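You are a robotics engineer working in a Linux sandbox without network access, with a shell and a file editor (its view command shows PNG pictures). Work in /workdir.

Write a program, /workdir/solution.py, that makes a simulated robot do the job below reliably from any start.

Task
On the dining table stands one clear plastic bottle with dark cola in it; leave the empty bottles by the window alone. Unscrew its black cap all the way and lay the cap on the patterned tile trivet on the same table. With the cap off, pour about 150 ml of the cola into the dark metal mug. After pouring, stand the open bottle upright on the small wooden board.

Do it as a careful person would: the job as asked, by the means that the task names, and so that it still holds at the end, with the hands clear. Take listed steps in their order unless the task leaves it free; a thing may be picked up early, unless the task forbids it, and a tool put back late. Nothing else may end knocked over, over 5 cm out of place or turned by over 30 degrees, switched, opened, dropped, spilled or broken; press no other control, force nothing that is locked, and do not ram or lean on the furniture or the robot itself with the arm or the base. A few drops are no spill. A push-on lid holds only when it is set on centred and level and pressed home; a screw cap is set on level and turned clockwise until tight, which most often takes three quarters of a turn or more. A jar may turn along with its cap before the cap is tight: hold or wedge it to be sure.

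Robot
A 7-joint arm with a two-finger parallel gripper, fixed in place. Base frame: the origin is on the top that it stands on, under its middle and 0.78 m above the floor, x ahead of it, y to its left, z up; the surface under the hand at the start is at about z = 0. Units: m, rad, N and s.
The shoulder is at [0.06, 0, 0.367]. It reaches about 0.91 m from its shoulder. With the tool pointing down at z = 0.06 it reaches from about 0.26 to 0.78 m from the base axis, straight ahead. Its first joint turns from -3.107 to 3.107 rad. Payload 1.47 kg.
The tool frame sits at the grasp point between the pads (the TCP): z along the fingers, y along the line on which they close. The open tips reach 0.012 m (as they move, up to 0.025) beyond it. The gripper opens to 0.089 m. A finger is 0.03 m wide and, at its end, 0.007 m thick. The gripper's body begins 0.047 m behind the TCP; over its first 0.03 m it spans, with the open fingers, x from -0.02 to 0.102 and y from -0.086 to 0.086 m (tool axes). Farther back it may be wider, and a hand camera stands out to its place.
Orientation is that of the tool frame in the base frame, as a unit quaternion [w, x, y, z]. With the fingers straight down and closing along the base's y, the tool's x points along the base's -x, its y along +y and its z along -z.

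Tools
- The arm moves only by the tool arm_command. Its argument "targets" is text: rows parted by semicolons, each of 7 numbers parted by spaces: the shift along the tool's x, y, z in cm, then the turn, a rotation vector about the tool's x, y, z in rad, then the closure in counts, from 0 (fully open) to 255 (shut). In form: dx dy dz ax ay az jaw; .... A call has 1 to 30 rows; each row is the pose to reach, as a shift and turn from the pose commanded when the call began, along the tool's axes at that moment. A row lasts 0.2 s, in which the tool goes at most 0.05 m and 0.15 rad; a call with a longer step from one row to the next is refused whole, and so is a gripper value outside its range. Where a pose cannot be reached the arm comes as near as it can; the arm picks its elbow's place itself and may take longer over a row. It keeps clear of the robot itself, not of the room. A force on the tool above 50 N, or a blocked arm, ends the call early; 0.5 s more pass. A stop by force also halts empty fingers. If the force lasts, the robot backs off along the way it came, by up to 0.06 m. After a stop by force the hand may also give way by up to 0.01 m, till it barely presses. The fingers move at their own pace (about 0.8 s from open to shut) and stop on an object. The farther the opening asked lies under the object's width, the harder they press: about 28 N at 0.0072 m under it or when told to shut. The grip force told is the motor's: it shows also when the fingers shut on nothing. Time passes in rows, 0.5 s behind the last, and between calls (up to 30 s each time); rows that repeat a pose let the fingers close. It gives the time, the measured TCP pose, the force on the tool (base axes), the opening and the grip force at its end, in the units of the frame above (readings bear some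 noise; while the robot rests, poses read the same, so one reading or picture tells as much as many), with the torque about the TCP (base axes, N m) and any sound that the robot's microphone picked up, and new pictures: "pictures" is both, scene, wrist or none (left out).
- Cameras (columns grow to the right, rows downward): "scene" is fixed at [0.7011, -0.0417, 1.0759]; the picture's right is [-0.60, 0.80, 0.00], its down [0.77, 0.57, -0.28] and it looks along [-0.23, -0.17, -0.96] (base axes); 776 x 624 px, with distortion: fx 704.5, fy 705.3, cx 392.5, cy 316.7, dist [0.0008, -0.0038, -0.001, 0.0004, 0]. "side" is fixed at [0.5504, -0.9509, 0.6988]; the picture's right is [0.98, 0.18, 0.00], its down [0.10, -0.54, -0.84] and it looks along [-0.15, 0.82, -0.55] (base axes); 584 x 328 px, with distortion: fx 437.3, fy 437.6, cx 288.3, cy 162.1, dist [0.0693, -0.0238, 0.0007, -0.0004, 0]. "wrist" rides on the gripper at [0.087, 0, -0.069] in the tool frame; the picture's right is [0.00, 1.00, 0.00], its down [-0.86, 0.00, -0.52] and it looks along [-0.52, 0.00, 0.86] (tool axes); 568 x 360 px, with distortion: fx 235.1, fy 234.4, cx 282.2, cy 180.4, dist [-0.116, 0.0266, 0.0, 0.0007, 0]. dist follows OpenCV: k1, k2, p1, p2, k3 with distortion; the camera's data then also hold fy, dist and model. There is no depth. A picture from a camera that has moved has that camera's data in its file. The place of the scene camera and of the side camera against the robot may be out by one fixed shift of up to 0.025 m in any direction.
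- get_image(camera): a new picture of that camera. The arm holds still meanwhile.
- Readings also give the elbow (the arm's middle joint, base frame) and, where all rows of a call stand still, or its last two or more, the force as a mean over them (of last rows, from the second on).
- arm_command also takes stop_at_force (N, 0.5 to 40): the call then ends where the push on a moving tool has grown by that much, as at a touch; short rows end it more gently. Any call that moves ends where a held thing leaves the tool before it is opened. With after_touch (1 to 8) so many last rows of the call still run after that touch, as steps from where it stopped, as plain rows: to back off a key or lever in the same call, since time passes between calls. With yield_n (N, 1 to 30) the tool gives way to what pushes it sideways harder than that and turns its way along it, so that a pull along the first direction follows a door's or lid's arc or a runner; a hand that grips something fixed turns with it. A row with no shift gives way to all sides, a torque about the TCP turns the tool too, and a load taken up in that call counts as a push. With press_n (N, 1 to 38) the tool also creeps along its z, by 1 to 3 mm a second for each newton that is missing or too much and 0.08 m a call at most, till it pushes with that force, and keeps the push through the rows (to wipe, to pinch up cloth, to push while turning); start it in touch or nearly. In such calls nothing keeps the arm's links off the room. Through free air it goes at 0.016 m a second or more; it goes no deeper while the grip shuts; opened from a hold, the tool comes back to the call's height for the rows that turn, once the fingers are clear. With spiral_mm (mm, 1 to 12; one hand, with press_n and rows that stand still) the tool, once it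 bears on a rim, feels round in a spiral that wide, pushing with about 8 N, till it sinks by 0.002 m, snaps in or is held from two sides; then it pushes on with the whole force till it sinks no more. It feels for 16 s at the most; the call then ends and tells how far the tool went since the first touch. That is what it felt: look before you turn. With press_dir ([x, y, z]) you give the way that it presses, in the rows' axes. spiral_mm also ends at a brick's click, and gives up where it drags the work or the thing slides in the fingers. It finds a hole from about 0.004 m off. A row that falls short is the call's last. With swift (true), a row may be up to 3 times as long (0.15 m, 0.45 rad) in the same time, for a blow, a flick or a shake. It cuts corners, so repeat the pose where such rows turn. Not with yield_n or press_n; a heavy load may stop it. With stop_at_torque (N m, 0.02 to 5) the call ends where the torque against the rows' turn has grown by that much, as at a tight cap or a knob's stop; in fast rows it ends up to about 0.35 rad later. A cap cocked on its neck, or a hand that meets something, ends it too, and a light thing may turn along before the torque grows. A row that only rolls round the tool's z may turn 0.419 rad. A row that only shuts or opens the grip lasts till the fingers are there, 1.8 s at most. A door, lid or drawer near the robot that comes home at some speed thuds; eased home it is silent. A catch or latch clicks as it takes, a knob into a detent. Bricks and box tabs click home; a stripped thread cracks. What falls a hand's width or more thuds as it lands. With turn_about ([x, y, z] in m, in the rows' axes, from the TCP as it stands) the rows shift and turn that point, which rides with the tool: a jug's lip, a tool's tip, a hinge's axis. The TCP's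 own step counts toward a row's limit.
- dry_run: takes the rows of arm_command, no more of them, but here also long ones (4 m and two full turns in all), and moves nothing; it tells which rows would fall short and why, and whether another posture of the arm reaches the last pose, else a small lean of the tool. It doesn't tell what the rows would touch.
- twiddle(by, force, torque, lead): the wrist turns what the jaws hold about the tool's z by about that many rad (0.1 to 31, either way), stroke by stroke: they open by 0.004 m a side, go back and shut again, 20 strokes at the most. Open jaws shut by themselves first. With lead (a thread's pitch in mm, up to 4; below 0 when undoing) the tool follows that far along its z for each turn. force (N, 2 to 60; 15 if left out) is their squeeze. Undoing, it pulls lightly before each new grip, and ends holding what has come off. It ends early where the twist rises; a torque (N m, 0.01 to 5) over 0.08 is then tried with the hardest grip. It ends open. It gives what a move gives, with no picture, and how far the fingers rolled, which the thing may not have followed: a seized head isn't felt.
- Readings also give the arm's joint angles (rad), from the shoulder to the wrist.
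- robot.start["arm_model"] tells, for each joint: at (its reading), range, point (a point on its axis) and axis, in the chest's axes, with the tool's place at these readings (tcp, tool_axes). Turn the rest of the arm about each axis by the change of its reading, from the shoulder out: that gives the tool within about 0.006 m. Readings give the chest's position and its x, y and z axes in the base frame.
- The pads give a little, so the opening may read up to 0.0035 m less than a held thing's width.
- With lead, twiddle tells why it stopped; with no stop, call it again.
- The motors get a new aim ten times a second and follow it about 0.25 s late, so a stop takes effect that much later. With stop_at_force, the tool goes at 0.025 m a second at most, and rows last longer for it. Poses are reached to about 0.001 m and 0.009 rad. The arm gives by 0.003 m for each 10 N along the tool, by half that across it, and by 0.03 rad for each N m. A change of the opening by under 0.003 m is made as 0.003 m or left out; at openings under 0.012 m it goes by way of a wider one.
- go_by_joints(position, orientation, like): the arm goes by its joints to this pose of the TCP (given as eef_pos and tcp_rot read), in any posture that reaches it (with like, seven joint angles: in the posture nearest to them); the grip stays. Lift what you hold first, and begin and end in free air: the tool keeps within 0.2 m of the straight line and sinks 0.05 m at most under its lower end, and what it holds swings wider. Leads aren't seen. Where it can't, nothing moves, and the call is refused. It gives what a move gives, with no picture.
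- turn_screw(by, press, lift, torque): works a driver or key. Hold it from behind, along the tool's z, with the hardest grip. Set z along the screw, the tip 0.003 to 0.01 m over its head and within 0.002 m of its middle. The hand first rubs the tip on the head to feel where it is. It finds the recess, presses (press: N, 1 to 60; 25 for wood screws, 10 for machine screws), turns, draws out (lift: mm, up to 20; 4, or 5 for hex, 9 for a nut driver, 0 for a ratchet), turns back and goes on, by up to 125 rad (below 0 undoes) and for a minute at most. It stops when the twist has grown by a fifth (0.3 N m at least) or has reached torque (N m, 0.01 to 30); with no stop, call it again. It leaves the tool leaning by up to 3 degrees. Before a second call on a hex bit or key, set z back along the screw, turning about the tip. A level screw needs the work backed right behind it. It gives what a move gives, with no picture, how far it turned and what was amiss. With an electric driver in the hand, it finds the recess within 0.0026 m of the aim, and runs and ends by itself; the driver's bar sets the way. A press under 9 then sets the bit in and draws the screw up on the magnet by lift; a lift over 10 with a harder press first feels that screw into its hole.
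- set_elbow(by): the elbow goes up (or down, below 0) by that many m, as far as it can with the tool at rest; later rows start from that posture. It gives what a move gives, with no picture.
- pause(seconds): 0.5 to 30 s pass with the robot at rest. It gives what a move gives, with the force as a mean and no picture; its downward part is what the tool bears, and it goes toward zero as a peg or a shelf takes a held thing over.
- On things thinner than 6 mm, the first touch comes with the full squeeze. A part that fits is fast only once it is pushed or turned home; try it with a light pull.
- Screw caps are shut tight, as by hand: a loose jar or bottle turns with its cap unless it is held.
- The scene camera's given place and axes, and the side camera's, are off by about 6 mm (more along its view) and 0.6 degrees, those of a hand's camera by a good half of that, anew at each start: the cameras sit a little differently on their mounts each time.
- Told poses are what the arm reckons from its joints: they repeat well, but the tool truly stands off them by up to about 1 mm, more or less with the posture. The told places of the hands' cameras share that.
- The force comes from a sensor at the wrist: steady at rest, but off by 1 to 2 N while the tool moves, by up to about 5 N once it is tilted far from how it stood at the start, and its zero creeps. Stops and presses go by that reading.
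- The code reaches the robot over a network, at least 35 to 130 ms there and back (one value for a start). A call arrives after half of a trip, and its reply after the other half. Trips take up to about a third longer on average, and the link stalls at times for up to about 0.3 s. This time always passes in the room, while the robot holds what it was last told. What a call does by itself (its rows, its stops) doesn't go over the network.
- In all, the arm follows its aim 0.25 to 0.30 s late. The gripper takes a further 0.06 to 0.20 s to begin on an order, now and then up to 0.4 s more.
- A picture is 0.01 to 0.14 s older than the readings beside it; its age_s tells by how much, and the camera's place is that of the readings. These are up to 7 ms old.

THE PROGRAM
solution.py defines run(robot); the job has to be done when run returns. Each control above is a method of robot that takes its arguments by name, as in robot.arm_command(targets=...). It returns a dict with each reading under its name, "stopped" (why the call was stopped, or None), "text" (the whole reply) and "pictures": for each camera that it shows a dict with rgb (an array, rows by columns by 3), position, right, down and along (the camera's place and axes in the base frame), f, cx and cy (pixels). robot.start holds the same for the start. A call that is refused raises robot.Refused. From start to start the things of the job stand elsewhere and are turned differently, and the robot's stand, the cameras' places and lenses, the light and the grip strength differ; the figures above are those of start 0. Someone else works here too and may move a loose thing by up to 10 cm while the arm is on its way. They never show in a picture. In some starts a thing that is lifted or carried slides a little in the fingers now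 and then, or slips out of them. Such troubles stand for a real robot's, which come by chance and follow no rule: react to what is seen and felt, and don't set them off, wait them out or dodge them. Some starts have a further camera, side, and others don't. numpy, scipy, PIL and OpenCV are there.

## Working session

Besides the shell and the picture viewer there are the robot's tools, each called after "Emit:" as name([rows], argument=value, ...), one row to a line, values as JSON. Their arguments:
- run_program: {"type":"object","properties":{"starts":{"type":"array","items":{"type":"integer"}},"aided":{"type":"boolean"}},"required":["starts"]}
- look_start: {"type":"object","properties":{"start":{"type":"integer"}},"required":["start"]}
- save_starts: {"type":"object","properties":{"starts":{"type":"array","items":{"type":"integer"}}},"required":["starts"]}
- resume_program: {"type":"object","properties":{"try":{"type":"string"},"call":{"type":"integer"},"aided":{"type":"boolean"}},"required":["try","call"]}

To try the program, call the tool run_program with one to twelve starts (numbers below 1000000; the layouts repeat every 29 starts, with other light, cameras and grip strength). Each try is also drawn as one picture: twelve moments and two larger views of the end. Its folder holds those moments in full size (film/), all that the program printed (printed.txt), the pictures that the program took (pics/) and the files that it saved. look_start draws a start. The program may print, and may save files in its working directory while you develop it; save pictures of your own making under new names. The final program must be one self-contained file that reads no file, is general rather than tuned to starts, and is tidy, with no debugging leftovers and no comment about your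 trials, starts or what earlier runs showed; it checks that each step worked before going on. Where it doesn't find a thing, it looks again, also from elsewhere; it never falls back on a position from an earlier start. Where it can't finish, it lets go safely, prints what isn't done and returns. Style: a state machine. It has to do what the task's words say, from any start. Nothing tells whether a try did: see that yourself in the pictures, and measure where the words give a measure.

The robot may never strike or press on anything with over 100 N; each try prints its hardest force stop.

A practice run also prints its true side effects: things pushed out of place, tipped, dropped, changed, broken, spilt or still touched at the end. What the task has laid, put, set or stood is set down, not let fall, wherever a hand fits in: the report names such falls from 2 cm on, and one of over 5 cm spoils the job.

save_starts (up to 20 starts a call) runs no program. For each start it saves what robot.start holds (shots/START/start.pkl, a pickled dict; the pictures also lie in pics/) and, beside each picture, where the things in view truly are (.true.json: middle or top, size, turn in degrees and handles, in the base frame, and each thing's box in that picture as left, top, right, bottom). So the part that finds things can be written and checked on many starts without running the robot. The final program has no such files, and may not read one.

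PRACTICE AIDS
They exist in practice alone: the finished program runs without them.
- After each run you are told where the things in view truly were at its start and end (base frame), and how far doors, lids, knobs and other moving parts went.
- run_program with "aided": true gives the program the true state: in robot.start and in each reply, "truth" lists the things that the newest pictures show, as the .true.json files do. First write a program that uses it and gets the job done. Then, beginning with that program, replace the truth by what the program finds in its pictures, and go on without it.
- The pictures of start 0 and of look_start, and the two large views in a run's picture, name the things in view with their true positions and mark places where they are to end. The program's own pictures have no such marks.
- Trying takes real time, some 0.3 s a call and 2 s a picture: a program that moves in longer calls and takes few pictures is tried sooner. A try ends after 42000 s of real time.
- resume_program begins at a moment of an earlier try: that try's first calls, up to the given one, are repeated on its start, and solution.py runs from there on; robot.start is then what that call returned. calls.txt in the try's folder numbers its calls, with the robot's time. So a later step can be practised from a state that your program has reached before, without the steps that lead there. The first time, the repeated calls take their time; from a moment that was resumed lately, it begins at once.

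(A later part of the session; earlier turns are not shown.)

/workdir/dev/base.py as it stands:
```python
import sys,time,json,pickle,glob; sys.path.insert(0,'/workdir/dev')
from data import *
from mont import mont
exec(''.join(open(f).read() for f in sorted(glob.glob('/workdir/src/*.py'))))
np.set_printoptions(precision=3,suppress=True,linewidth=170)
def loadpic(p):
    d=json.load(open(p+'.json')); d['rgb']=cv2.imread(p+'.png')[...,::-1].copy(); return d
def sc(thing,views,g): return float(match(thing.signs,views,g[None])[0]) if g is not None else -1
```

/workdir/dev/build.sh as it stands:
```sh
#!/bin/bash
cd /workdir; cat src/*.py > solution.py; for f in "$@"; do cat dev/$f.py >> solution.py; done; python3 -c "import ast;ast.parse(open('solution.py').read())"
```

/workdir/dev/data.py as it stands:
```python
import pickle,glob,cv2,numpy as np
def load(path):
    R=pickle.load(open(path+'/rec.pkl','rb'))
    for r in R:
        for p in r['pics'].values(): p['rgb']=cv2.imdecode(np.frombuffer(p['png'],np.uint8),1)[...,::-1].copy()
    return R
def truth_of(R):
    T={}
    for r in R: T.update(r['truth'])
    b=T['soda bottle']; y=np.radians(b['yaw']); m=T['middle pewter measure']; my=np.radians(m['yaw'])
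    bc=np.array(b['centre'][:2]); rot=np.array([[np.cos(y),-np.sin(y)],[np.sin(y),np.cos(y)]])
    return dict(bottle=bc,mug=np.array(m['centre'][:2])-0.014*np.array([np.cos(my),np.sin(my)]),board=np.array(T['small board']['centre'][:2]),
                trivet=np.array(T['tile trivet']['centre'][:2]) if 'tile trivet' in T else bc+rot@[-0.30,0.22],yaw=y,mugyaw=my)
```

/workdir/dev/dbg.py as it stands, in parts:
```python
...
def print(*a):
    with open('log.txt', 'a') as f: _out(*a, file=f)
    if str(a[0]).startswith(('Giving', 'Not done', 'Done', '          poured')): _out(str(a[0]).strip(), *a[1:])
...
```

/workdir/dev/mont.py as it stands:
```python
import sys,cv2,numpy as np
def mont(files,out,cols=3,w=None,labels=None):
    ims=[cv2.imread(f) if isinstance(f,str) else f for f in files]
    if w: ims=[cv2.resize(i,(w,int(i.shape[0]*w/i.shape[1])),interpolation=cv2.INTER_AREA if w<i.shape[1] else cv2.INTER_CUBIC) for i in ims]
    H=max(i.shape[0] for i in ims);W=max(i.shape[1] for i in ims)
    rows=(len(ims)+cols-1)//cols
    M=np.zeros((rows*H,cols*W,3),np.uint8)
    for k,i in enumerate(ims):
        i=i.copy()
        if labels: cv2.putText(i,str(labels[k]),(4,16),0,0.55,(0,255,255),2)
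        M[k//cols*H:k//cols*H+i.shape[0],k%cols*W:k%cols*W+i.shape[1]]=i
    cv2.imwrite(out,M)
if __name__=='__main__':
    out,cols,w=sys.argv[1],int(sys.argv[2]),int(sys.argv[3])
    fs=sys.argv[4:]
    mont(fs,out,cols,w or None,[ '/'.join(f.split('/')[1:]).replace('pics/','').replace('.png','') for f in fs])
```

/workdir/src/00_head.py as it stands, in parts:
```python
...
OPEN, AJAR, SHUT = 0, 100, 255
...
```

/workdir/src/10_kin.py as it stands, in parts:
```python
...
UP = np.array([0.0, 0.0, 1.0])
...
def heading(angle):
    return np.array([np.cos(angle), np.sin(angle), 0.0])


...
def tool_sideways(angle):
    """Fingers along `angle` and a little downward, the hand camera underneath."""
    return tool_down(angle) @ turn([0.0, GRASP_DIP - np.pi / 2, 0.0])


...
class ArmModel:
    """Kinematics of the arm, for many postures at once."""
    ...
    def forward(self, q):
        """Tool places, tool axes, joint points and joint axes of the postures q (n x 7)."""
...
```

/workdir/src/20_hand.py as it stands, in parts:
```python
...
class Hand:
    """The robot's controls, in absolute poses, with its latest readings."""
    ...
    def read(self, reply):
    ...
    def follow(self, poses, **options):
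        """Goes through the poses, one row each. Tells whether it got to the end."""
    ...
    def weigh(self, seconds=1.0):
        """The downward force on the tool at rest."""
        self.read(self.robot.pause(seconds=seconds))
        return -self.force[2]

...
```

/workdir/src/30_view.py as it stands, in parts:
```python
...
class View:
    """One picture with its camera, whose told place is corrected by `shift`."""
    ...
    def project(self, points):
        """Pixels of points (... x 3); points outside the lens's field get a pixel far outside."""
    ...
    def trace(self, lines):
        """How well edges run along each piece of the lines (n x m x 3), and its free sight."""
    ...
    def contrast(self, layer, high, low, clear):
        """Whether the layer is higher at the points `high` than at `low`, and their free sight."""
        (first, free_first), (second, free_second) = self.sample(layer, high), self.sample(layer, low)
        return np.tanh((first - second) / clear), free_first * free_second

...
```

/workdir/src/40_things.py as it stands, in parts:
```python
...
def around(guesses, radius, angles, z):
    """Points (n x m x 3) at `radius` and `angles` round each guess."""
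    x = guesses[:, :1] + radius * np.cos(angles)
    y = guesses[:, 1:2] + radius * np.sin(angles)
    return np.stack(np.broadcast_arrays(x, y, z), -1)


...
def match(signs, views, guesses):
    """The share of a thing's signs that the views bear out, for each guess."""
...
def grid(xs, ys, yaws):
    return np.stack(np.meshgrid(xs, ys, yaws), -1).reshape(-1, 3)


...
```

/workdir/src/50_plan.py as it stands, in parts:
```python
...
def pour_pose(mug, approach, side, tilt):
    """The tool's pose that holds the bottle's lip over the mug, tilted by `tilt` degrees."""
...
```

```bash
cd /workdir; cat > dev/f1.py <<'EOF'
exec(open('/workdir/dev/base.py').read())
import re
def parse(run):
    import os
    txt=open(run+('/log.txt' if os.path.exists(run+'/log.txt') else '/printed.txt')).read(); out=[]; tilt=None
    for l in txt.split('\n'):
        m=re.match(r'\s+\. (\S+) (\S+) \[(.*?)\] F \[(.*?)\] M \[(.*?)\] w (\S+) (\S+) q \[(.*?)\]',l)
        if m: out.append(dict(t=float(m[1]),who=m[2],p=np.array(m[3].split(),float),F=np.array(m[4].split(),float),M=np.array(m[5].split(','),float),w=float(m[6]),q=np.array(m[8].split(),float),tilt=tilt))
        m=re.match(r'\s+tilt (\S+) -> (\S+)',l)
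        if m: tilt=float(m[2])
    return out
if __name__=='__main__':
    st=pickle.load(open('shots/0/start.pkl','rb')); model=ArmModel(st)
    for s in (29,34,37,38,39,40,53):
        R=[r for r in parse('runs/013_start%d'%s) if r['who'].startswith('weigh<dose') and r['tilt']<74]
        F=np.array([r['F'] for r in R]); M=np.array([r['M'] for r in R]); T=model.forward(np.array([r['q'] for r in R]))[1]
        z=T[:,:,2]; a=z*[1,1,0]; a/=np.linalg.norm(a,axis=1)[:,None]; n=np.cross(UP,a)
        ok=np.abs(np.diff([r['t'] for r in R]))<3
        d=lambda x: np.std(np.diff(x,axis=0)[ok],axis=0)/2**.5
        print(s,len(R),'noise F',d(F),'M',d(M),' Mn by L:',[ '%.4f'%d(np.sum((M+np.cross(L*z,F))*n,1)) for L in (0,.1,.15,.18,.2,.22,.25,.3)])
EOF
python3 dev/f1.py; grep -n "pause" runs/013_start34/calls.txt | head -3; ls runs/013_start34
```

```text
29 13 noise F [0.11  0.08  0.064] M [0.016 0.02  0.012]  Mn by L: ['0.0241', '0.0211', '0.0201', '0.0198', '0.0196', '0.0196', '0.0197', '0.0203']
34 47 noise F [0.124 0.147 0.129] M [0.024 0.007 0.03 ]  Mn by L: ['0.0248', '0.0183', '0.0180', '0.0190', '0.0200', '0.0213', '0.0237', '0.0284']
37 26 noise F [0.104 0.109 0.098] M [0.007 0.021 0.022]  Mn by L: ['0.0220', '0.0148', '0.0126', '0.0122', '0.0123', '0.0127', '0.0138', '0.0167']
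38 13 noise F [0.134 0.09  0.129] M [0.021 0.01  0.019]  Mn by L: ['0.0222', '0.0127', '0.0109', '0.0116', '0.0126', '0.0141', '0.0168', '0.0221']
39 13 noise F [0.052 0.106 0.082] M [0.007 0.021 0.017]  Mn by L: ['0.0207', '0.0170', '0.0163', '0.0164', '0.0167', '0.0171', '0.0179', '0.0200']
40 31 noise F [0.161 0.217 0.207] M [0.039 0.01  0.027]  Mn by L: ['0.0399', '0.0224', '0.0170', '0.0163', '0.0172', '0.0189', '0.0228', '0.0311']
53 13 noise F [0.057 0.1   0.05 ] M [0.01  0.007 0.015]  Mn by L: ['0.0103', '0.0089', '0.0093', '0.0099', '0.0105', '0.0111', '0.0121', '0.0141']
16:16 35.0 s pause
44:44 71.1 s pause
71:71 112.9 s pause
calls.txt
film
film.png
pics
printed.txt
solution.py
```

```bash
cd /workdir; grep -v "find " runs/013_start40/printed.txt | awk '/^   \./{n++} {print n-1": "$0}' | sed -e 's/ q \[.*\]//' | cut -c1-170 | awk '/grip_bottle$/{f=1} f' | head -44; grep -n "grip_bottle$" -A22 runs/013_start40/printed.txt | grep find; sed -n 64,100p runs/013_start40/calls.txt | tr '\n' ';'; ls runs/010_start1/pics | tr '\n' ' '
```

```text
48:   94.4 s  grip_bottle
49:    . 100.7 swing<grip_bottle [ 0.5611 -0.0669  0.4195] F [-0.3 -0.2 -0.8] M [0.09, -0.05, -0.01] w 0.0888 0.0  
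50:    . 103.1 move<grip_bottle [ 0.5609 -0.0673  0.1784] F [-0.1 -0.4 -0.5] M [0.06, -0.01, 0.03] w 0.0888 0.1  
51:    . 105.4 move<grip_bottle [ 0.6265 -0.0092  0.1591] F [-0.2  0.  -0.7] M [0.07, -0.04, -0.03] w 0.0888 0.1  
52:    . 106.5 move<grip_bottle [0.6533 0.0201 0.1493] F [ 0.1  0.1 -0.1] M [0.0, 0.03, 0.0] w 0.0888 0.0  
53:    . 109.2 move<grip_bottle [0.689  0.053  0.1408] F [-0.1 -0.1 -0.1] M [0.02, 0.01, 0.01] w 0.0888 0.0  
54:    . 110.7 weigh<grip_bottle [0.6894 0.053  0.1406] F [ 0.24  0.01 -0.16] M [0.02, 0.01, 0.0] w 0.0888 0.0  
55:    . 112.5 move<grip<grip_bottle [0.689  0.0535 0.1408] F [-1.8   0.27  0.01] M [0.11, 0.03, 0.02] w 0.0784 28.1  
56:    . 114.5 move<rise<grip_bottle [0.6891 0.0543 0.1547] F [ 0.   0.  -8.9] M [0.0, 0.04, 0.01] w 0.0784 27.4  
57:    . 116.1 weigh<grip_bottle [0.689  0.0541 0.1547] F [ 0.13 -0.12 -9.01] M [0.02, 0.03, 0.05] w 0.0784 27.8  
58:    . 117.6 move<rise<grip_bottle [0.6897 0.053  0.2325] F [ 1.1 -0.6 -0.4] M [0.09, -0.04, 0.02] w 0.0428 27.8 stopped in row 5: the held thing left the tool; the com
58:  117.6 s  back_off
59:    . 119.8 move<grip<back_off<back_off [0.689  0.0528 0.2311] F [ 0.25 -0.16 -0.55] M [0.09, -0.05, 0.03] w 0.0888 0.1  
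60:    . 121.6 move<back_off<back_off [ 0.6243 -0.0063  0.2504] F [ 0.3  0.  -0.7] M [0.07, -0.02, 0.02] w 0.0888 0.1  
60:       LEVELPIC mount [0.0006 0.0029 0.    ] spot [0.6929 0.0553 0.    ] weight 8.85
61:    . 123.5 move<rise<rise<back_off [ 0.6237 -0.0068  0.4197] F [-0.1  0.4 -0.5] M [0.05, -0.02, -0.07] w 0.0888 0.1  
61:  123.5 s  survey
62:    . 126.3 swing<hover<survey [0.3367 0.2305 0.5006] F [ 0.6  0.2 -0.1] M [-0.02, 0.1, -0.01] w 0.0888 0.1  
63:    . 128.1 swing<hover<survey [0.4183 0.0338 0.4998] F [ 0.3 -0.1 -0.5] M [0.01, 0.08, 0.0] w 0.0888 0.1  
64:    . 130.6 swing<hover<survey [ 0.3757 -0.1732  0.5001] F [ 0.   0.  -0.1] M [0.0, 0.01, 0.01] w 0.0888 0.1  
64:  130.6 s  grip_bottle
65:    . 135.4 swing<grip_bottle [ 0.5617 -0.0675  0.4198] F [-0.1  0.  -0.6] M [0.05, -0.02, 0.0] w 0.0888 0.0  
66:    . 138.6 move<grip_bottle [ 0.5605 -0.0665  0.1782] F [-0.1 -0.1 -0.3] M [0.04, 0.01, 0.01] w 0.0888 0.1  
67:    . 140.7 move<grip_bottle [ 0.6258 -0.0083  0.1578] F [ 0.1 -0.1 -0.5] M [0.05, -0.01, 0.03] w 0.0888 0.1  
68:    . 142.0 move<grip_bottle [0.6544 0.0183 0.1504] F [ 0.2  0.  -0.2] M [0.02, 0.02, 0.02] w 0.0888 0.0  
69:    . 145.6 move<grip_bottle [0.6903 0.0519 0.1403] F [ 0.1  0.6 -0.4] M [0.02, 0.0, -0.04] w 0.0888 0.0  
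70:    . 147.2 weigh<grip_bottle [0.6903 0.0519 0.1402] F [ 0.06  0.39 -0.34] M [0.03, -0.01, -0.04] w 0.0888 0.0  
71:    . 148.9 move<grip<grip_bottle [0.69   0.0533 0.1405] F [ 0.08  1.29 -0.15] M [0.06, -0.08, 0.01] w 0.0784 27.8  
72:    . 150.9 move<rise<grip_bottle [0.691  0.0533 0.1543] F [ 0.1  0.  -9.1] M [0.02, 0.02, 0.02] w 0.0784 27.6  
73:    . 152.4 weigh<grip_bottle [0.6905 0.0528 0.1546] F [ 0.15  0.22 -9.12] M [-0.01, 0.04, -0.01] w 0.0784 28.1  
74:    . 155.2 move<rise<grip_bottle [0.6909 0.0529 0.3402] F [-0.1  0.  -9.1] M [0.01, 0.02, -0.01] w 0.0784 27.9  
74:  155.2 s  pour
75:    . 159.8 move<pour [0.5324 0.2725 0.3414] F [ 0.  -0.5 -9.1] M [0.03, 0.02, 0.04] w 0.0776 25.6  
76:    . 163.7 tilt<_tl<pour [0.4526 0.3087 0.2249] F [ 0.2 -0.3 -9.3] M [-0.12, -0.31, 0.06] w 0.0776 25.6  
76:       tilt 55.0 -> 54.9
77:    . 164.9 weigh<dose<pour [0.4524 0.3088 0.2251] F [ 0.   -0.23 -9.02] M [-0.12, -0.32, 0.03] w 0.0776 25.4  
78:    . 166.5 tilt<_tl<dose<pour [0.4493 0.3088 0.2201] F [-0.3 -0.1 -9.2] M [-0.12, -0.33, -0.01] w 0.0776 25.8  
78:       tilt 56.5 -> 56.7
79:    . 167.6 weigh<dose<pour [0.4491 0.309  0.22  ] F [-0.22  0.09 -9.27] M [-0.07, -0.34, -0.02] w 0.0776 25.8  
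80:    . 168.5 tilt<_tl<dose<pour [0.4496 0.3087 0.2172] F [ 0.4  0.3 -8.8] M [-0.18, -0.31, 0.05] w 0.0776 25.6  
80:       tilt 58.0 -> 58.1
81:    . 169.6 weigh<dose<pour [0.4496 0.3086 0.2171] F [ 0.24  0.4  -8.65] M [-0.19, -0.31, 0.01] w 0.0776 25.3  
82:    . 171.7 tilt<_tl<dose<pour [0.4535 0.3076 0.2338] F [-0.3  0.2 -9.3] M [-0.04, -0.32, -0.03] w 0.0776 26.0  
82:       tilt 52.0 -> 52.0
96-      find bottle 1 reach 0.04 [0.7041 0.0651 0.    ] 0.56 d=0.015 
98-      find bottle 1 reach 0.04 [0.6967 0.0601 0.    ] 0.51 d=0.006 
115-      find bottle 3 reach 0.14 [0.6919 0.0537 0.    ] 0.54 d=0.002 
135-      find bottle 1 reach 0.04 [0.7011 0.0619 0.    ] 0.59 d=0.011 
137-      find bottle 1 reach 0.04 [0.6979 0.0595 0.    ] 0.49 d=0.007 
146-      find mug 1 reach 0.14 [0.5791 0.2662 0.    ] 0.87 d=0.000 
150-      find mug 1 reach 0.14 [0.5743 0.2697 0.    ] 0.75 d=0.006 
64 94.6 s get_image;65 100.7 s go_by_joints;66 103.1 s arm_command;67 103.2 s get_image;68 105.4 s arm_command;69 105.5 s get_image;70 106.5 s arm_command;71 109.2 s arm_command;72 110.7 s pause;73 112.5 s arm_command;74 114.5 s arm_command;75 116.1 s pause;76 117.6 s arm_command;77 119.8 s arm_command;78 121.6 s arm_command;79 121.7 s get_image;80 123.5 s arm_command;81 126.3 s go_by_joints;82 126.4 s get_image;83 126.5 s get_image;84 128.1 s go_by_joints;85 128.1 s get_image;86 128.2 s get_image;87 130.6 s go_by_joints;88 130.7 s get_image;89 130.8 s get_image;90 135.4 s go_by_joints;91 138.6 s arm_command;92 138.7 s get_image;93 140.7 s arm_command;94 140.8 s get_image;95 142.0 s arm_command;96 145.6 s arm_command;97 147.2 s pause;98 148.9 s arm_command;99 150.9 s arm_command;100 152.4 s pause;048_scene.json 048_scene.png 048_wrist.json 048_wrist.png 051_scene.json 051_scene.png 051_wrist.json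 051_wrist.png 052_scene.json 052_scene.png 052_wrist.json 052_wrist.png 053_scene.json 053_scene.png 053_wrist.json 053_wrist.png 055_scene.json 055_scene.png 055_wrist.json 055_wrist.png 058_scene.json 058_scene.png 058_wrist.json 058_wrist.png 059_scene.json 059_scene.png 059_wrist.json 059_wrist.png 077_scene.json 077_scene.png 077_wrist.json 077_wrist.png 078_scene.json 078_scene.png 079_side.json 079_side.png 086_scene.json 086_scene.png 087_side.json 087_side.png 094_scene.json 094_scene.png 095_side.json 095_side.png 102_scene.json 102_scene.png 103_side.json 103_side.png 110_scene.json 110_scene.png 111_side.json 111_side.png 118_scene.json 118_scene.png 119_side.json 119_side.png 126_scene.json 126_scene.png 127_side.json 127_side.png 133_scene.json 133_scene.png 134_side.json 134_side.png 140_scene.json 140_scene.png 141_side.json 141_side.png 147_scene.json 147_scene.png 148_side.json 148_side.png 154_scene.json 154_scene.png 155_side.json 155_side.png 161_scene.json 161_scene.png 162_side.json 162_side.png 168_scene.json 168_scene.png 169_side.json 169_side.png 175_scene.json 175_scene.png 176_side.json 176_side.png 182_scene.json 182_scene.png 183_side.json 183_side.png 200_scene.json 200_scene.png 200_wrist.json 200_wrist.png 
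```

```bash
cd /workdir; python3 dev/mont.py view/a.png 3 568 runs/010_start1/pics/051_wrist.png runs/010_start1/pics/052_wrist.png runs/010_start1/pics/053_wrist.png runs/010_start1/pics/055_wrist.png runs/010_start1/pics/058_wrist.png runs/010_start1/pics/059_wrist.png runs/010_start1/pics/077_wrist.png runs/010_start1/pics/200_wrist.png; sed -n 100,108p runs/013_start40/calls.txt; cat > dev/g1.py <<'EOF'
import numpy as np
def veq(tilt,rn=0.012,R=0.039,z0=0.003,zs=0.172,zn=0.228,H=0.248):
    z=np.arange(z0,H,0.0002)+0.0001; r=np.interp(z,[0,zs,zn,H],[R,R,rn,rn]); t=np.radians(tilt)
    # height of point (x,z): z cos t - x sin t ; lip at x=rn
    x0=(z*np.cos(t)-(H*np.cos(t)-rn*np.sin(t)))/np.sin(t); u=np.clip(x0/r,-1,1)
    return np.sum(r*r*(np.arccos(u)-u*np.sqrt(1-u*u)))*0.0002*1e6
if __name__=='__main__':
    for t in range(70,100,2): print(t,[round(veq(t,rn)) for rn in (0.010,0.013,0.017)])
EOF
python3 dev/g1.py
```

```text
100 152.4 s pause
101 155.2 s arm_command
102 155.3 s get_image
103 159.8 s arm_command
104 163.7 s arm_command
105 163.7 s get_image
106 164.9 s pause
107 166.5 s arm_command
108 167.6 s pause
70 [867, 855, 836]
72 [848, 833, 808]
74 [823, 804, 773]
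76 [791, 766, 728]
78 [747, 715, 667]
80 [687, 649, 596]
82 [616, 575, 519]
84 [540, 498, 440]
86 [462, 419, 361]
88 [383, 340, 284]
90 [306, 264, 210]
92 [232, 192, 142]
94 [163, 127, 84]
96 [104, 74, 42]
98 [61, 41, 21]
```

View /workdir/view/a.png

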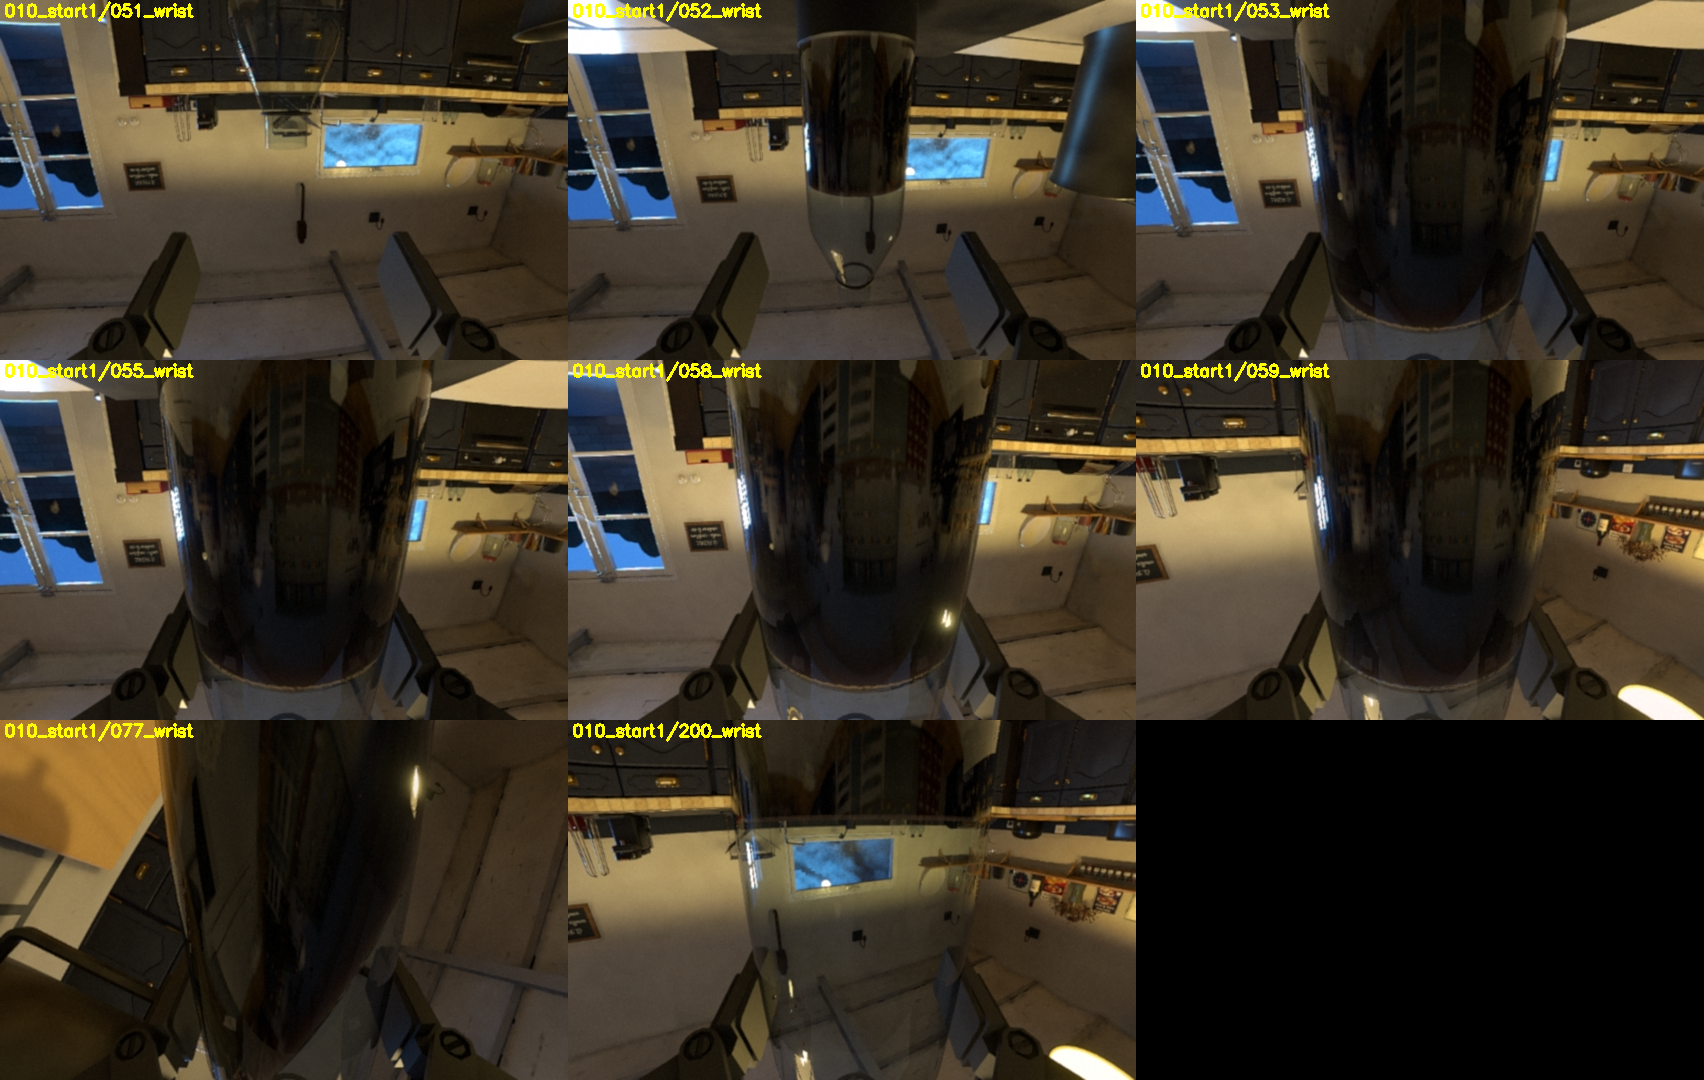

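```bash
cd /workdir; cat > dev/e5.py <<'EOF'


def run(robot):
    hand = Hand(robot); hand.jaw = SHUT; rec = []
    z = hand.axes[:, 2]; ap = np.arctan2(z[1], z[0])
    side = 1 if heading(ap + np.pi / 2) @ [0.91, -0.41, 0] > 0 else -1
    toward = heading(ap + side * np.pi / 2)
    mug = hand.place + 0.022 * toward + 0.004 * heading(ap)
    print('mug', mug, ap, side)
    cur = [0]
    def tilt(b, step=3.5):
        a = cur[0]; cur[0] = b
        hand.follow([pour_pose(mug, ap, side, x) for x in np.linspace(a, b, int(np.ceil(abs(b - a) / step)) + 1)[1:]])
        print('      tilt %.1f -> %.2f' % (b, np.degrees(np.arccos((hand.axes @ tool_sideways(0).T @ UP)[2]))))
    def ws(n, s=0.5):
        for _ in range(n): hand.weigh(s)
    def pic(): robot.get_image(camera='wrist')
    pic(); ws(6); pic()
    _out(robot.pause(seconds=2)['text'])
    tilt(55); ws(8)
    for a in (58, 61, 64, 67, 70):
        tilt(a); ws(8)
    robot.get_image(camera='scene')
    ws(10, 2)
    tilt(79); ws(40)
    tilt(70); ws(8)
    tilt(0); pic(); ws(2); pic(); ws(4); pic()
    tilt(55); ws(4); tilt(76); ws(8); tilt(84); ws(10); tilt(76); ws(8); tilt(0); ws(4); pic()
    tilt(55); ws(4); tilt(78); ws(8); tilt(90); ws(3); tilt(78); ws(8); tilt(0); ws(4); pic()
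EOF
dev/build.sh dbg e5
```

```text
(no output)
```

Emit:
resume_program(try="013_start40", call=103)

```text
start 40: the program ran to its end; ended at 413 s after 207 calls; force stops 0; side effects: soda bottle is still touched; picture: runs/014_start40/film.png
truly, at the start (base frame, m): soda bottle middle [0.693, 0.057, 0.129], turned 45.0 degrees; middle pewter measure middle [0.549, 0.283, 0.075], turned 104.0 degrees; small board middle [0.396, 0.382, 0.006], turned 45.0 degrees; lid middle [0.693, 0.057, 0.245], turned 45.0 degrees
truly, at the end (base frame, m): soda bottle middle [0.533, 0.275, 0.326], turned 79.0 degrees; middle pewter measure middle [0.549, 0.283, 0.075], turned 104.0 degrees; small board middle [0.396, 0.382, 0.006], turned 45.0 degrees; rubber drip mat middle [0.693, 0.057, 0.003], turned 45.0 degrees; lid middle [0.358, -0.003, 0.028], turned 0.0 degrees
time: 169.0
eef_pos: [0.5326, 0.2726, 0.3412]
tcp_rot: [0.525, -0.425, 0.651, 0.347]
ft_force: [0.0, -0.7, -9.0]
mean force: [0.0, -0.42, -8.95]
moment: [0.03, 0.02, 0.06]
grip_width: 0.0776
grasp_force: 26.2
joint angles: [0.007, 0.04, 0.23, 2.384, 1.944, 0.99, 0.677]
elbow: [0.1229, 0.0119, 0.6583]
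chest position: [0.0001, -0.0001, 0.3669]
chest axes: [[1.0, 0.0, -0.0002], [0.0, 1.0, -0.0001], [0.0002, 0.0001, 1.0]]
```

```bash
cd /workdir; python3 - <<'EOF'
import sys; sys.path.insert(0,'dev')
from f1 import *
R=parse('runs/014_start40'); line=''
for r in R:
    if not r['who'].startswith('weigh'): print(line); line='t=%.1f move F=%.1f | '%(r['t'],-r['F'][2]); new=True
    else:
        if line.endswith('| ') : line+='tilt %s: '%r['tilt']
        line+='%.2f '%-r['F'][2]
print(line)
import matplotlib; matplotlib.use('Agg'); import matplotlib.pyplot as plt
W=[r for r in R if r['who'].startswith('weigh')]
fig,ax=plt.subplots(3,1,figsize=(16,10)); t=[r['t'] for r in W]
ax[0].plot(t,[-r['F'][2] for r in W],'.'); ax[1].plot(t,[r['F'][:2] for r in W],'.'); ax[2].plot(t,[r['M'] for r in W],'.')
for a in ax:
    a.grid()
    for r in R:
        if not r['who'].startswith('weigh'): a.axvline(r['t'],c='k',lw=.3)
plt.tight_layout(); plt.savefig('view/a.png',dpi=90)
EOF
```

```text
t=159.8 move F=9.1 | tilt None: 8.94 8.95 8.97 8.99 8.94 8.95 
t=173.0 move F=9.3 | tilt 54.77: 9.12 9.09 9.08 9.10 9.09 9.07 9.03 9.03 
t=183.1 move F=8.9 | tilt 57.93: 8.85 8.84 8.86 8.83 8.81 8.82 8.84 8.86 
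t=192.5 move F=8.9 | tilt 61.18: 8.94 8.94 8.91 8.94 8.95 8.94 8.98 8.98 
t=202.0 move F=9.9 | tilt 63.97: 9.16 9.16 9.15 9.11 9.11 9.08 9.07 9.05 
t=211.4 move F=8.9 | tilt 66.91: 8.87 8.87 8.86 8.87 8.86 8.88 8.87 8.81 
t=220.8 move F=9.0 | tilt 70.14: 9.18 9.19 9.18 9.20 9.18 9.16 9.16 9.13 9.16 9.19 9.15 9.15 9.19 9.23 9.25 9.25 9.30 9.32 
t=256.4 move F=9.5 | tilt 79.01: 9.15 9.09 9.01 8.98 8.96 8.95 8.93 8.92 8.92 8.94 8.90 8.92 8.94 8.95 8.92 8.92 8.93 8.95 8.94 8.94 8.94 8.92 8.93 8.92 8.90 8.88 8.90 8.90 8.89 8.87 8.87 8.87 8.87 8.86 8.84 8.85 8.82 8.82 8.82 8.81 
t=300.5 move F=8.6 | tilt 70.09: 8.67 8.66 8.63 8.62 8.61 8.60 8.61 8.63 
t=313.7 move F=8.4 | tilt 0.04: 8.44 8.45 8.45 8.44 8.39 8.41 
t=324.2 move F=8.9 | tilt 54.51: 8.63 8.64 8.62 8.65 
t=330.3 move F=8.7 | tilt 76.31: 8.65 8.64 8.65 8.73 8.68 8.69 8.74 8.74 
t=340.1 move F=8.9 | tilt 83.87: 8.50 8.24 8.06 7.97 7.86 7.79 7.72 7.68 7.62 7.54 
t=352.0 move F=7.4 | tilt 76.28: 7.49 7.45 7.45 7.46 7.42 7.45 7.48 7.49 
t=365.6 move F=7.9 | tilt 0.17: 7.70 7.72 7.70 7.71 
t=373.8 move F=7.2 | tilt 54.46: 7.21 7.35 7.33 7.33 
t=380.1 move F=7.8 | tilt 77.79: 7.81 7.83 7.79 7.76 7.69 7.69 7.69 7.69 
t=390.0 move F=7.1 | tilt 90.34: 6.48 5.99 5.67 
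t=394.7 move F=5.7 | tilt 77.93: 5.53 5.54 5.51 5.50 5.47 5.49 5.45 5.47 
t=408.4 move F=5.3 | tilt 0.23: 5.44 5.49 5.47 5.46 Traceback (most recent call last):
  File "<stdin>", line 10, in <module>
ModuleNotFoundError: No module named 'matplotlib'
```

View /workdir/view/a.png

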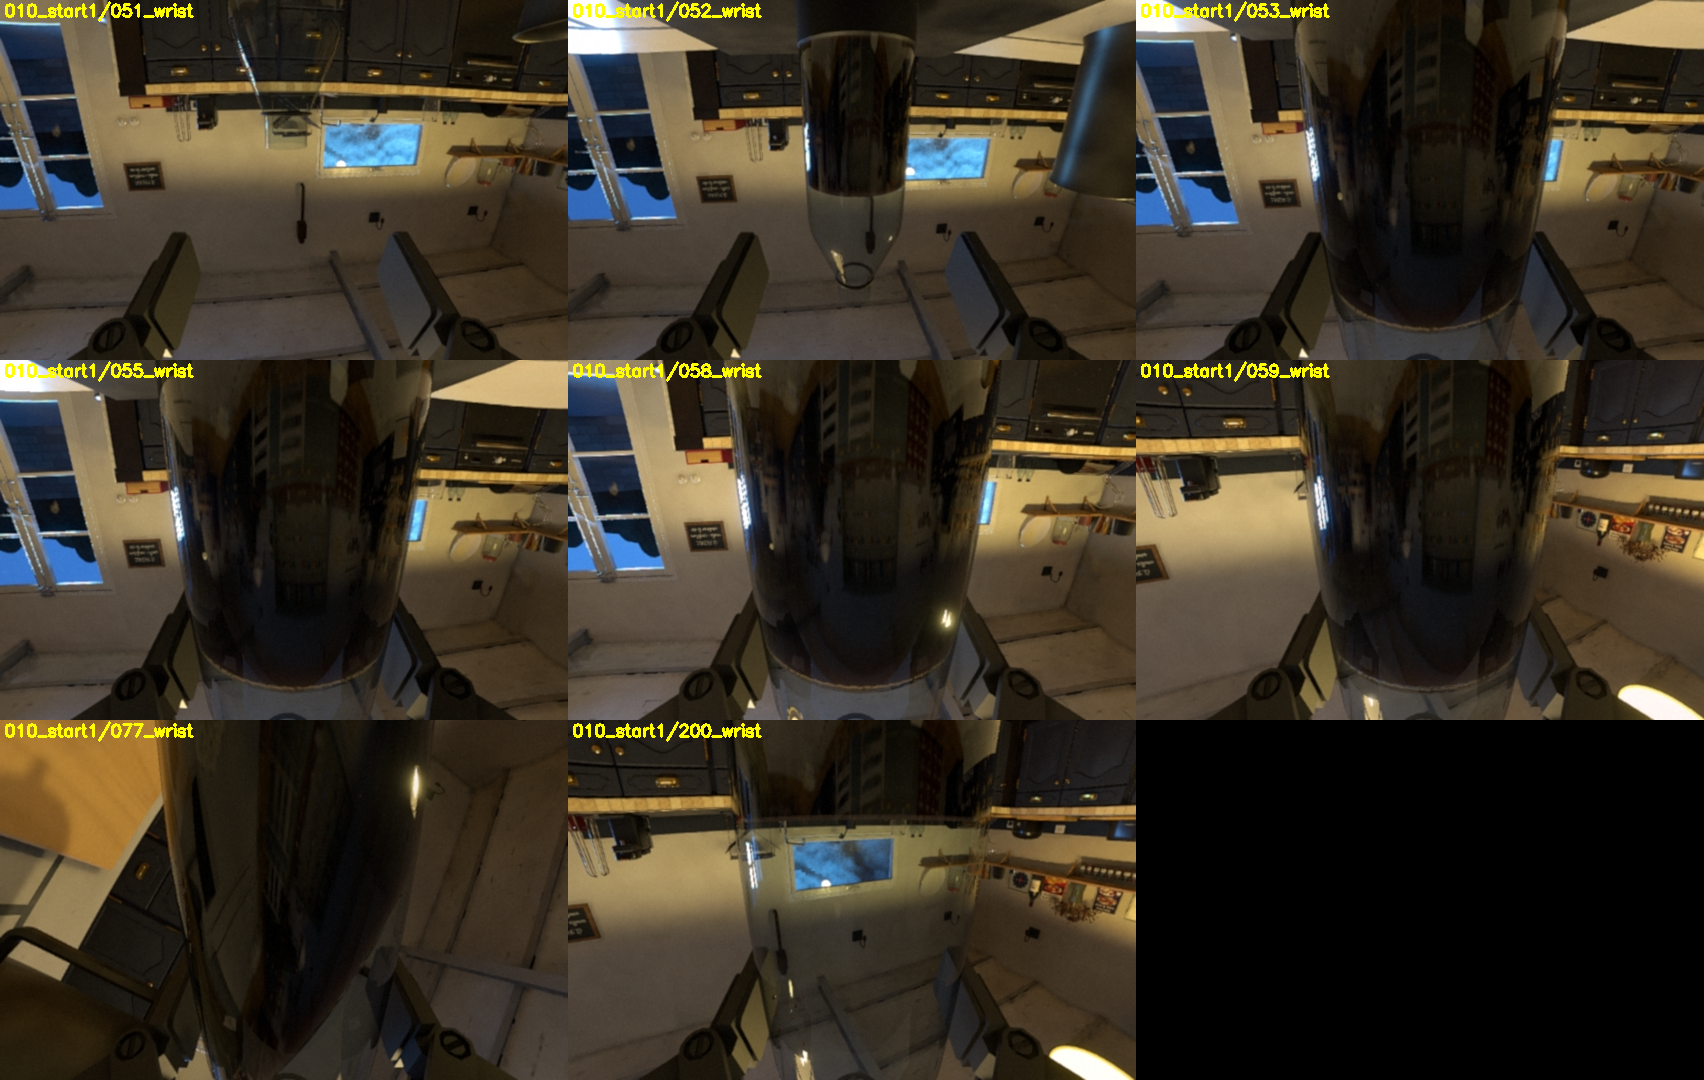

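```bash
cd /workdir; ls runs/014_start40/pics | grep png | tr '\n' ' '; ls runs/013_start34/pics | grep png | tr '\n' ' '; python3 - <<'EOF'
exec(open('/workdir/dev/base.py').read())
ims=[];lab=[]
for f in sorted(glob.glob('runs/014_start40/pics/*_wrist.png'))[-7:]:
    im=cv2.imread(f); ims.append((255*(im/255.)**0.6).astype(np.uint8)); lab.append(f[-13:])
mont(ims,'view/a.png',3,None,lab)
EOF
```

```text
126_wrist.png 134_wrist.png 196_scene.png 263_wrist.png 267_wrist.png 272_wrist.png 314_wrist.png 349_wrist.png 000_scene.png 000_side.png 000_wrist.png 003_wrist.png 004_scene.png 006_wrist.png 007_scene.png 009_wrist.png 010_scene.png 013_wrist.png 016_wrist.png 057_wrist.png 059_wrist.png 068_wrist.png 069_scene.png 071_wrist.png 072_scene.png 074_wrist.png 075_scene.png 079_wrist.png 081_wrist.png 091_scene.png 095_scene.png 152_scene.png 155_scene.png 189_scene.png 192_scene.png 206_scene.png 209_scene.png 244_scene.png 246_scene.png 247_scene.png 253_wrist.png 256_wrist.png 257_scene.png 259_wrist.png 260_scene.png 262_wrist.png 263_scene.png 
```

View /workdir/view/a.png

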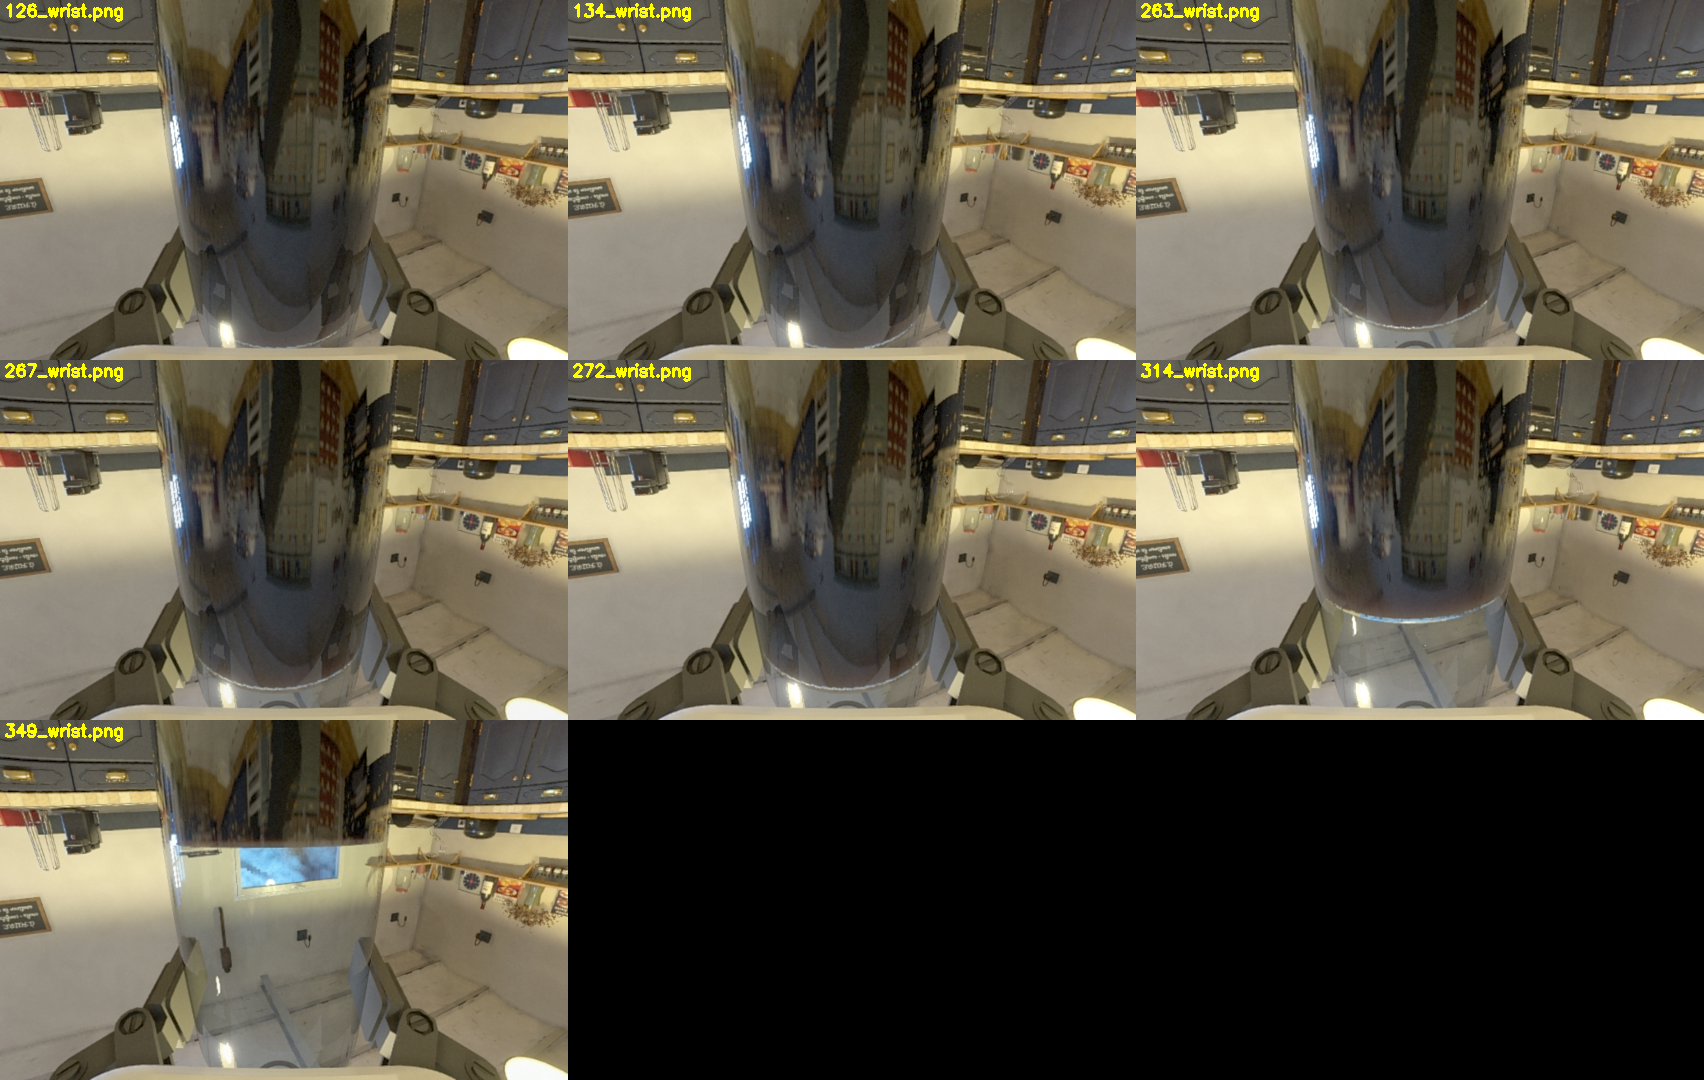

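```bash
cd /workdir; cat > dev/l2.py <<'EOF'
exec(open('/workdir/dev/base.py').read())
from scipy.optimize import minimize
RC=0.039
def level_signs(view,g):
    facing=np.arctan2(view.origin[1]-g[:,1:2],view.origin[0]-g[:,:1]); an=facing+np.radians(np.arange(-55,56,5.)); z=g[:,2:]
    aside=np.arccos(RC/np.hypot(view.origin[1]-g[:,1:2],view.origin[0]-g[:,:1]))
    s=[view.contrast(view.light,around(g,RC,an,z+0.002),around(g,RC,an,z-0.002),0.4),view.trace(around(g,RC,an,z))]
    s+=[view.trace(around(g,RC,facing+k*aside,z-np.linspace(0.003,0.06,8))) for k in (-1,1)]
    return s
def tool_of(d):
    R=np.array([d['right'],d['down'],d['along']]); y=R[0]; z=R[2]*0.857+R[1]*-0.515; z/=np.linalg.norm(z); x=np.cross(y,z)
    return np.array(d['position'])-0.087*x+0.069*z,np.c_[x,y,z]
def lev(path,back=0.0,draw=None):
    d=loadpic(path); v=View(d); p,A=tool_of(d); a=A[:,2]*[1,1,0]; a/=np.linalg.norm(a); hold=p+back*A[:,2]; c=hold+0.004*a
    G=grid(c[0]+np.arange(-.012,.0121,.002),c[1]+np.arange(-.012,.0121,.002),hold[2]+np.arange(-.11,.04,.001))
    for sh in (.5,.2,.1,0):
        s=match(level_signs,[v],G); b=G[s.argmax()]; n=sh*np.arange(-3,4); G=b+grid(.002*n,.002*n,.001*n)
    if draw is not None:
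        im=(255*(d['rgb'][...,::-1]/255.)**0.6).astype(np.uint8).copy()
        f=np.arctan2(v.origin[1]-b[1],v.origin[0]-b[0])
        for q in v.project(around(b[None],RC,f+np.radians(np.arange(-60,61,15.)),b[2]))[0]: cv2.circle(im,(int(q[0]),int(q[1])),2,(0,0,255),-1)
        draw.append(im)
    return b[2]-hold[2]+0.135,(b-c)@a,(b-c)@A[:,1],s.max()
if __name__=='__main__':
    ims=[]
    for f in sorted(glob.glob('runs/014_start40/pics/*_wrist.png'))+['runs/010_start1/pics/%03d_wrist.png'%k for k in (55,58,59,200)]:
        print(f,'level %.4f depth %.4f side %.4f score %.2f'%lev(f[:-4],0,ims))
    for f in ['runs/013_start40/pics/%03d_wrist'%k for k in (69,94)]: print(f,'level %.4f depth %.4f side %.4f score %.2f'%lev(f,0.09,ims))
    mont(ims,'view/a.png',4,420)
EOF
python3 dev/l2.py; ls runs/013_start40/pics | grep wrist.png | tr '\n' ' '
```

```text
runs/014_start40/pics/126_wrist.png level 0.1498 depth 0.0072 side -0.0010 score 0.65
runs/014_start40/pics/134_wrist.png level 0.1463 depth 0.0043 side -0.0022 score 0.66
runs/014_start40/pics/263_wrist.png level 0.1326 depth 0.0027 side -0.0023 score 0.81
runs/014_start40/pics/267_wrist.png level 0.1318 depth 0.0019 side -0.0024 score 0.83
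runs/014_start40/pics/272_wrist.png level 0.1320 depth 0.0021 side -0.0024 score 0.84
runs/014_start40/pics/314_wrist.png level 0.1140 depth 0.0141 side -0.0019 score 0.83
runs/014_start40/pics/349_wrist.png level 0.0711 depth 0.0166 side -0.0026 score 0.92
runs/010_start1/pics/055_wrist.png level 0.1233 depth -0.0045 side 0.0030 score 0.80
runs/010_start1/pics/058_wrist.png level 0.1221 depth -0.0049 side 0.0030 score 0.74
runs/010_start1/pics/059_wrist.png level 0.1328 depth 0.0027 side 0.0008 score 0.71
runs/010_start1/pics/200_wrist.png level 0.0651 depth -0.0061 side -0.0115 score 0.87
000_wrist.png 003_wrist.png 006_wrist.png 009_wrist.png 013_wrist.png 016_wrist.png 058_wrist.png 061_wrist.png 070_wrist.png 073_wrist.png 076_wrist.png 081_wrist.png 083_wrist.png 096_wrist.png 100_wrist.png 103_wrist.png 106_wrist.png 111_wrist.png 113_wrist.png 251_wrist.png 255_wrist.png 258_wrist.png 261_wrist.png Traceback (most recent call last):
  File "/workdir/dev/l2.py", line 28, in <module>
    for f in ['runs/013_start40/pics/%03d_wrist'%k for k in (69,94)]: print(f,'level %.4f depth %.4f side %.4f score %.2f'%lev(f,0.09,ims))
                                                                                                                           ~~~^^^^^^^^^^^^
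  File "/workdir/dev/l2.py", line 14, in lev
    d=loadpic(path); v=View(d); p,A=tool_of(d); a=A[:,2]*[1,1,0]; a/=np.linalg.norm(a); hold=p+back*A[:,2]; c=hold+0.004*a
  File "<string>", line 7, in loadpic
FileNotFoundError: [Errno 2] No such file or directory: 'runs/013_start40/pics/069_wrist.json'
```

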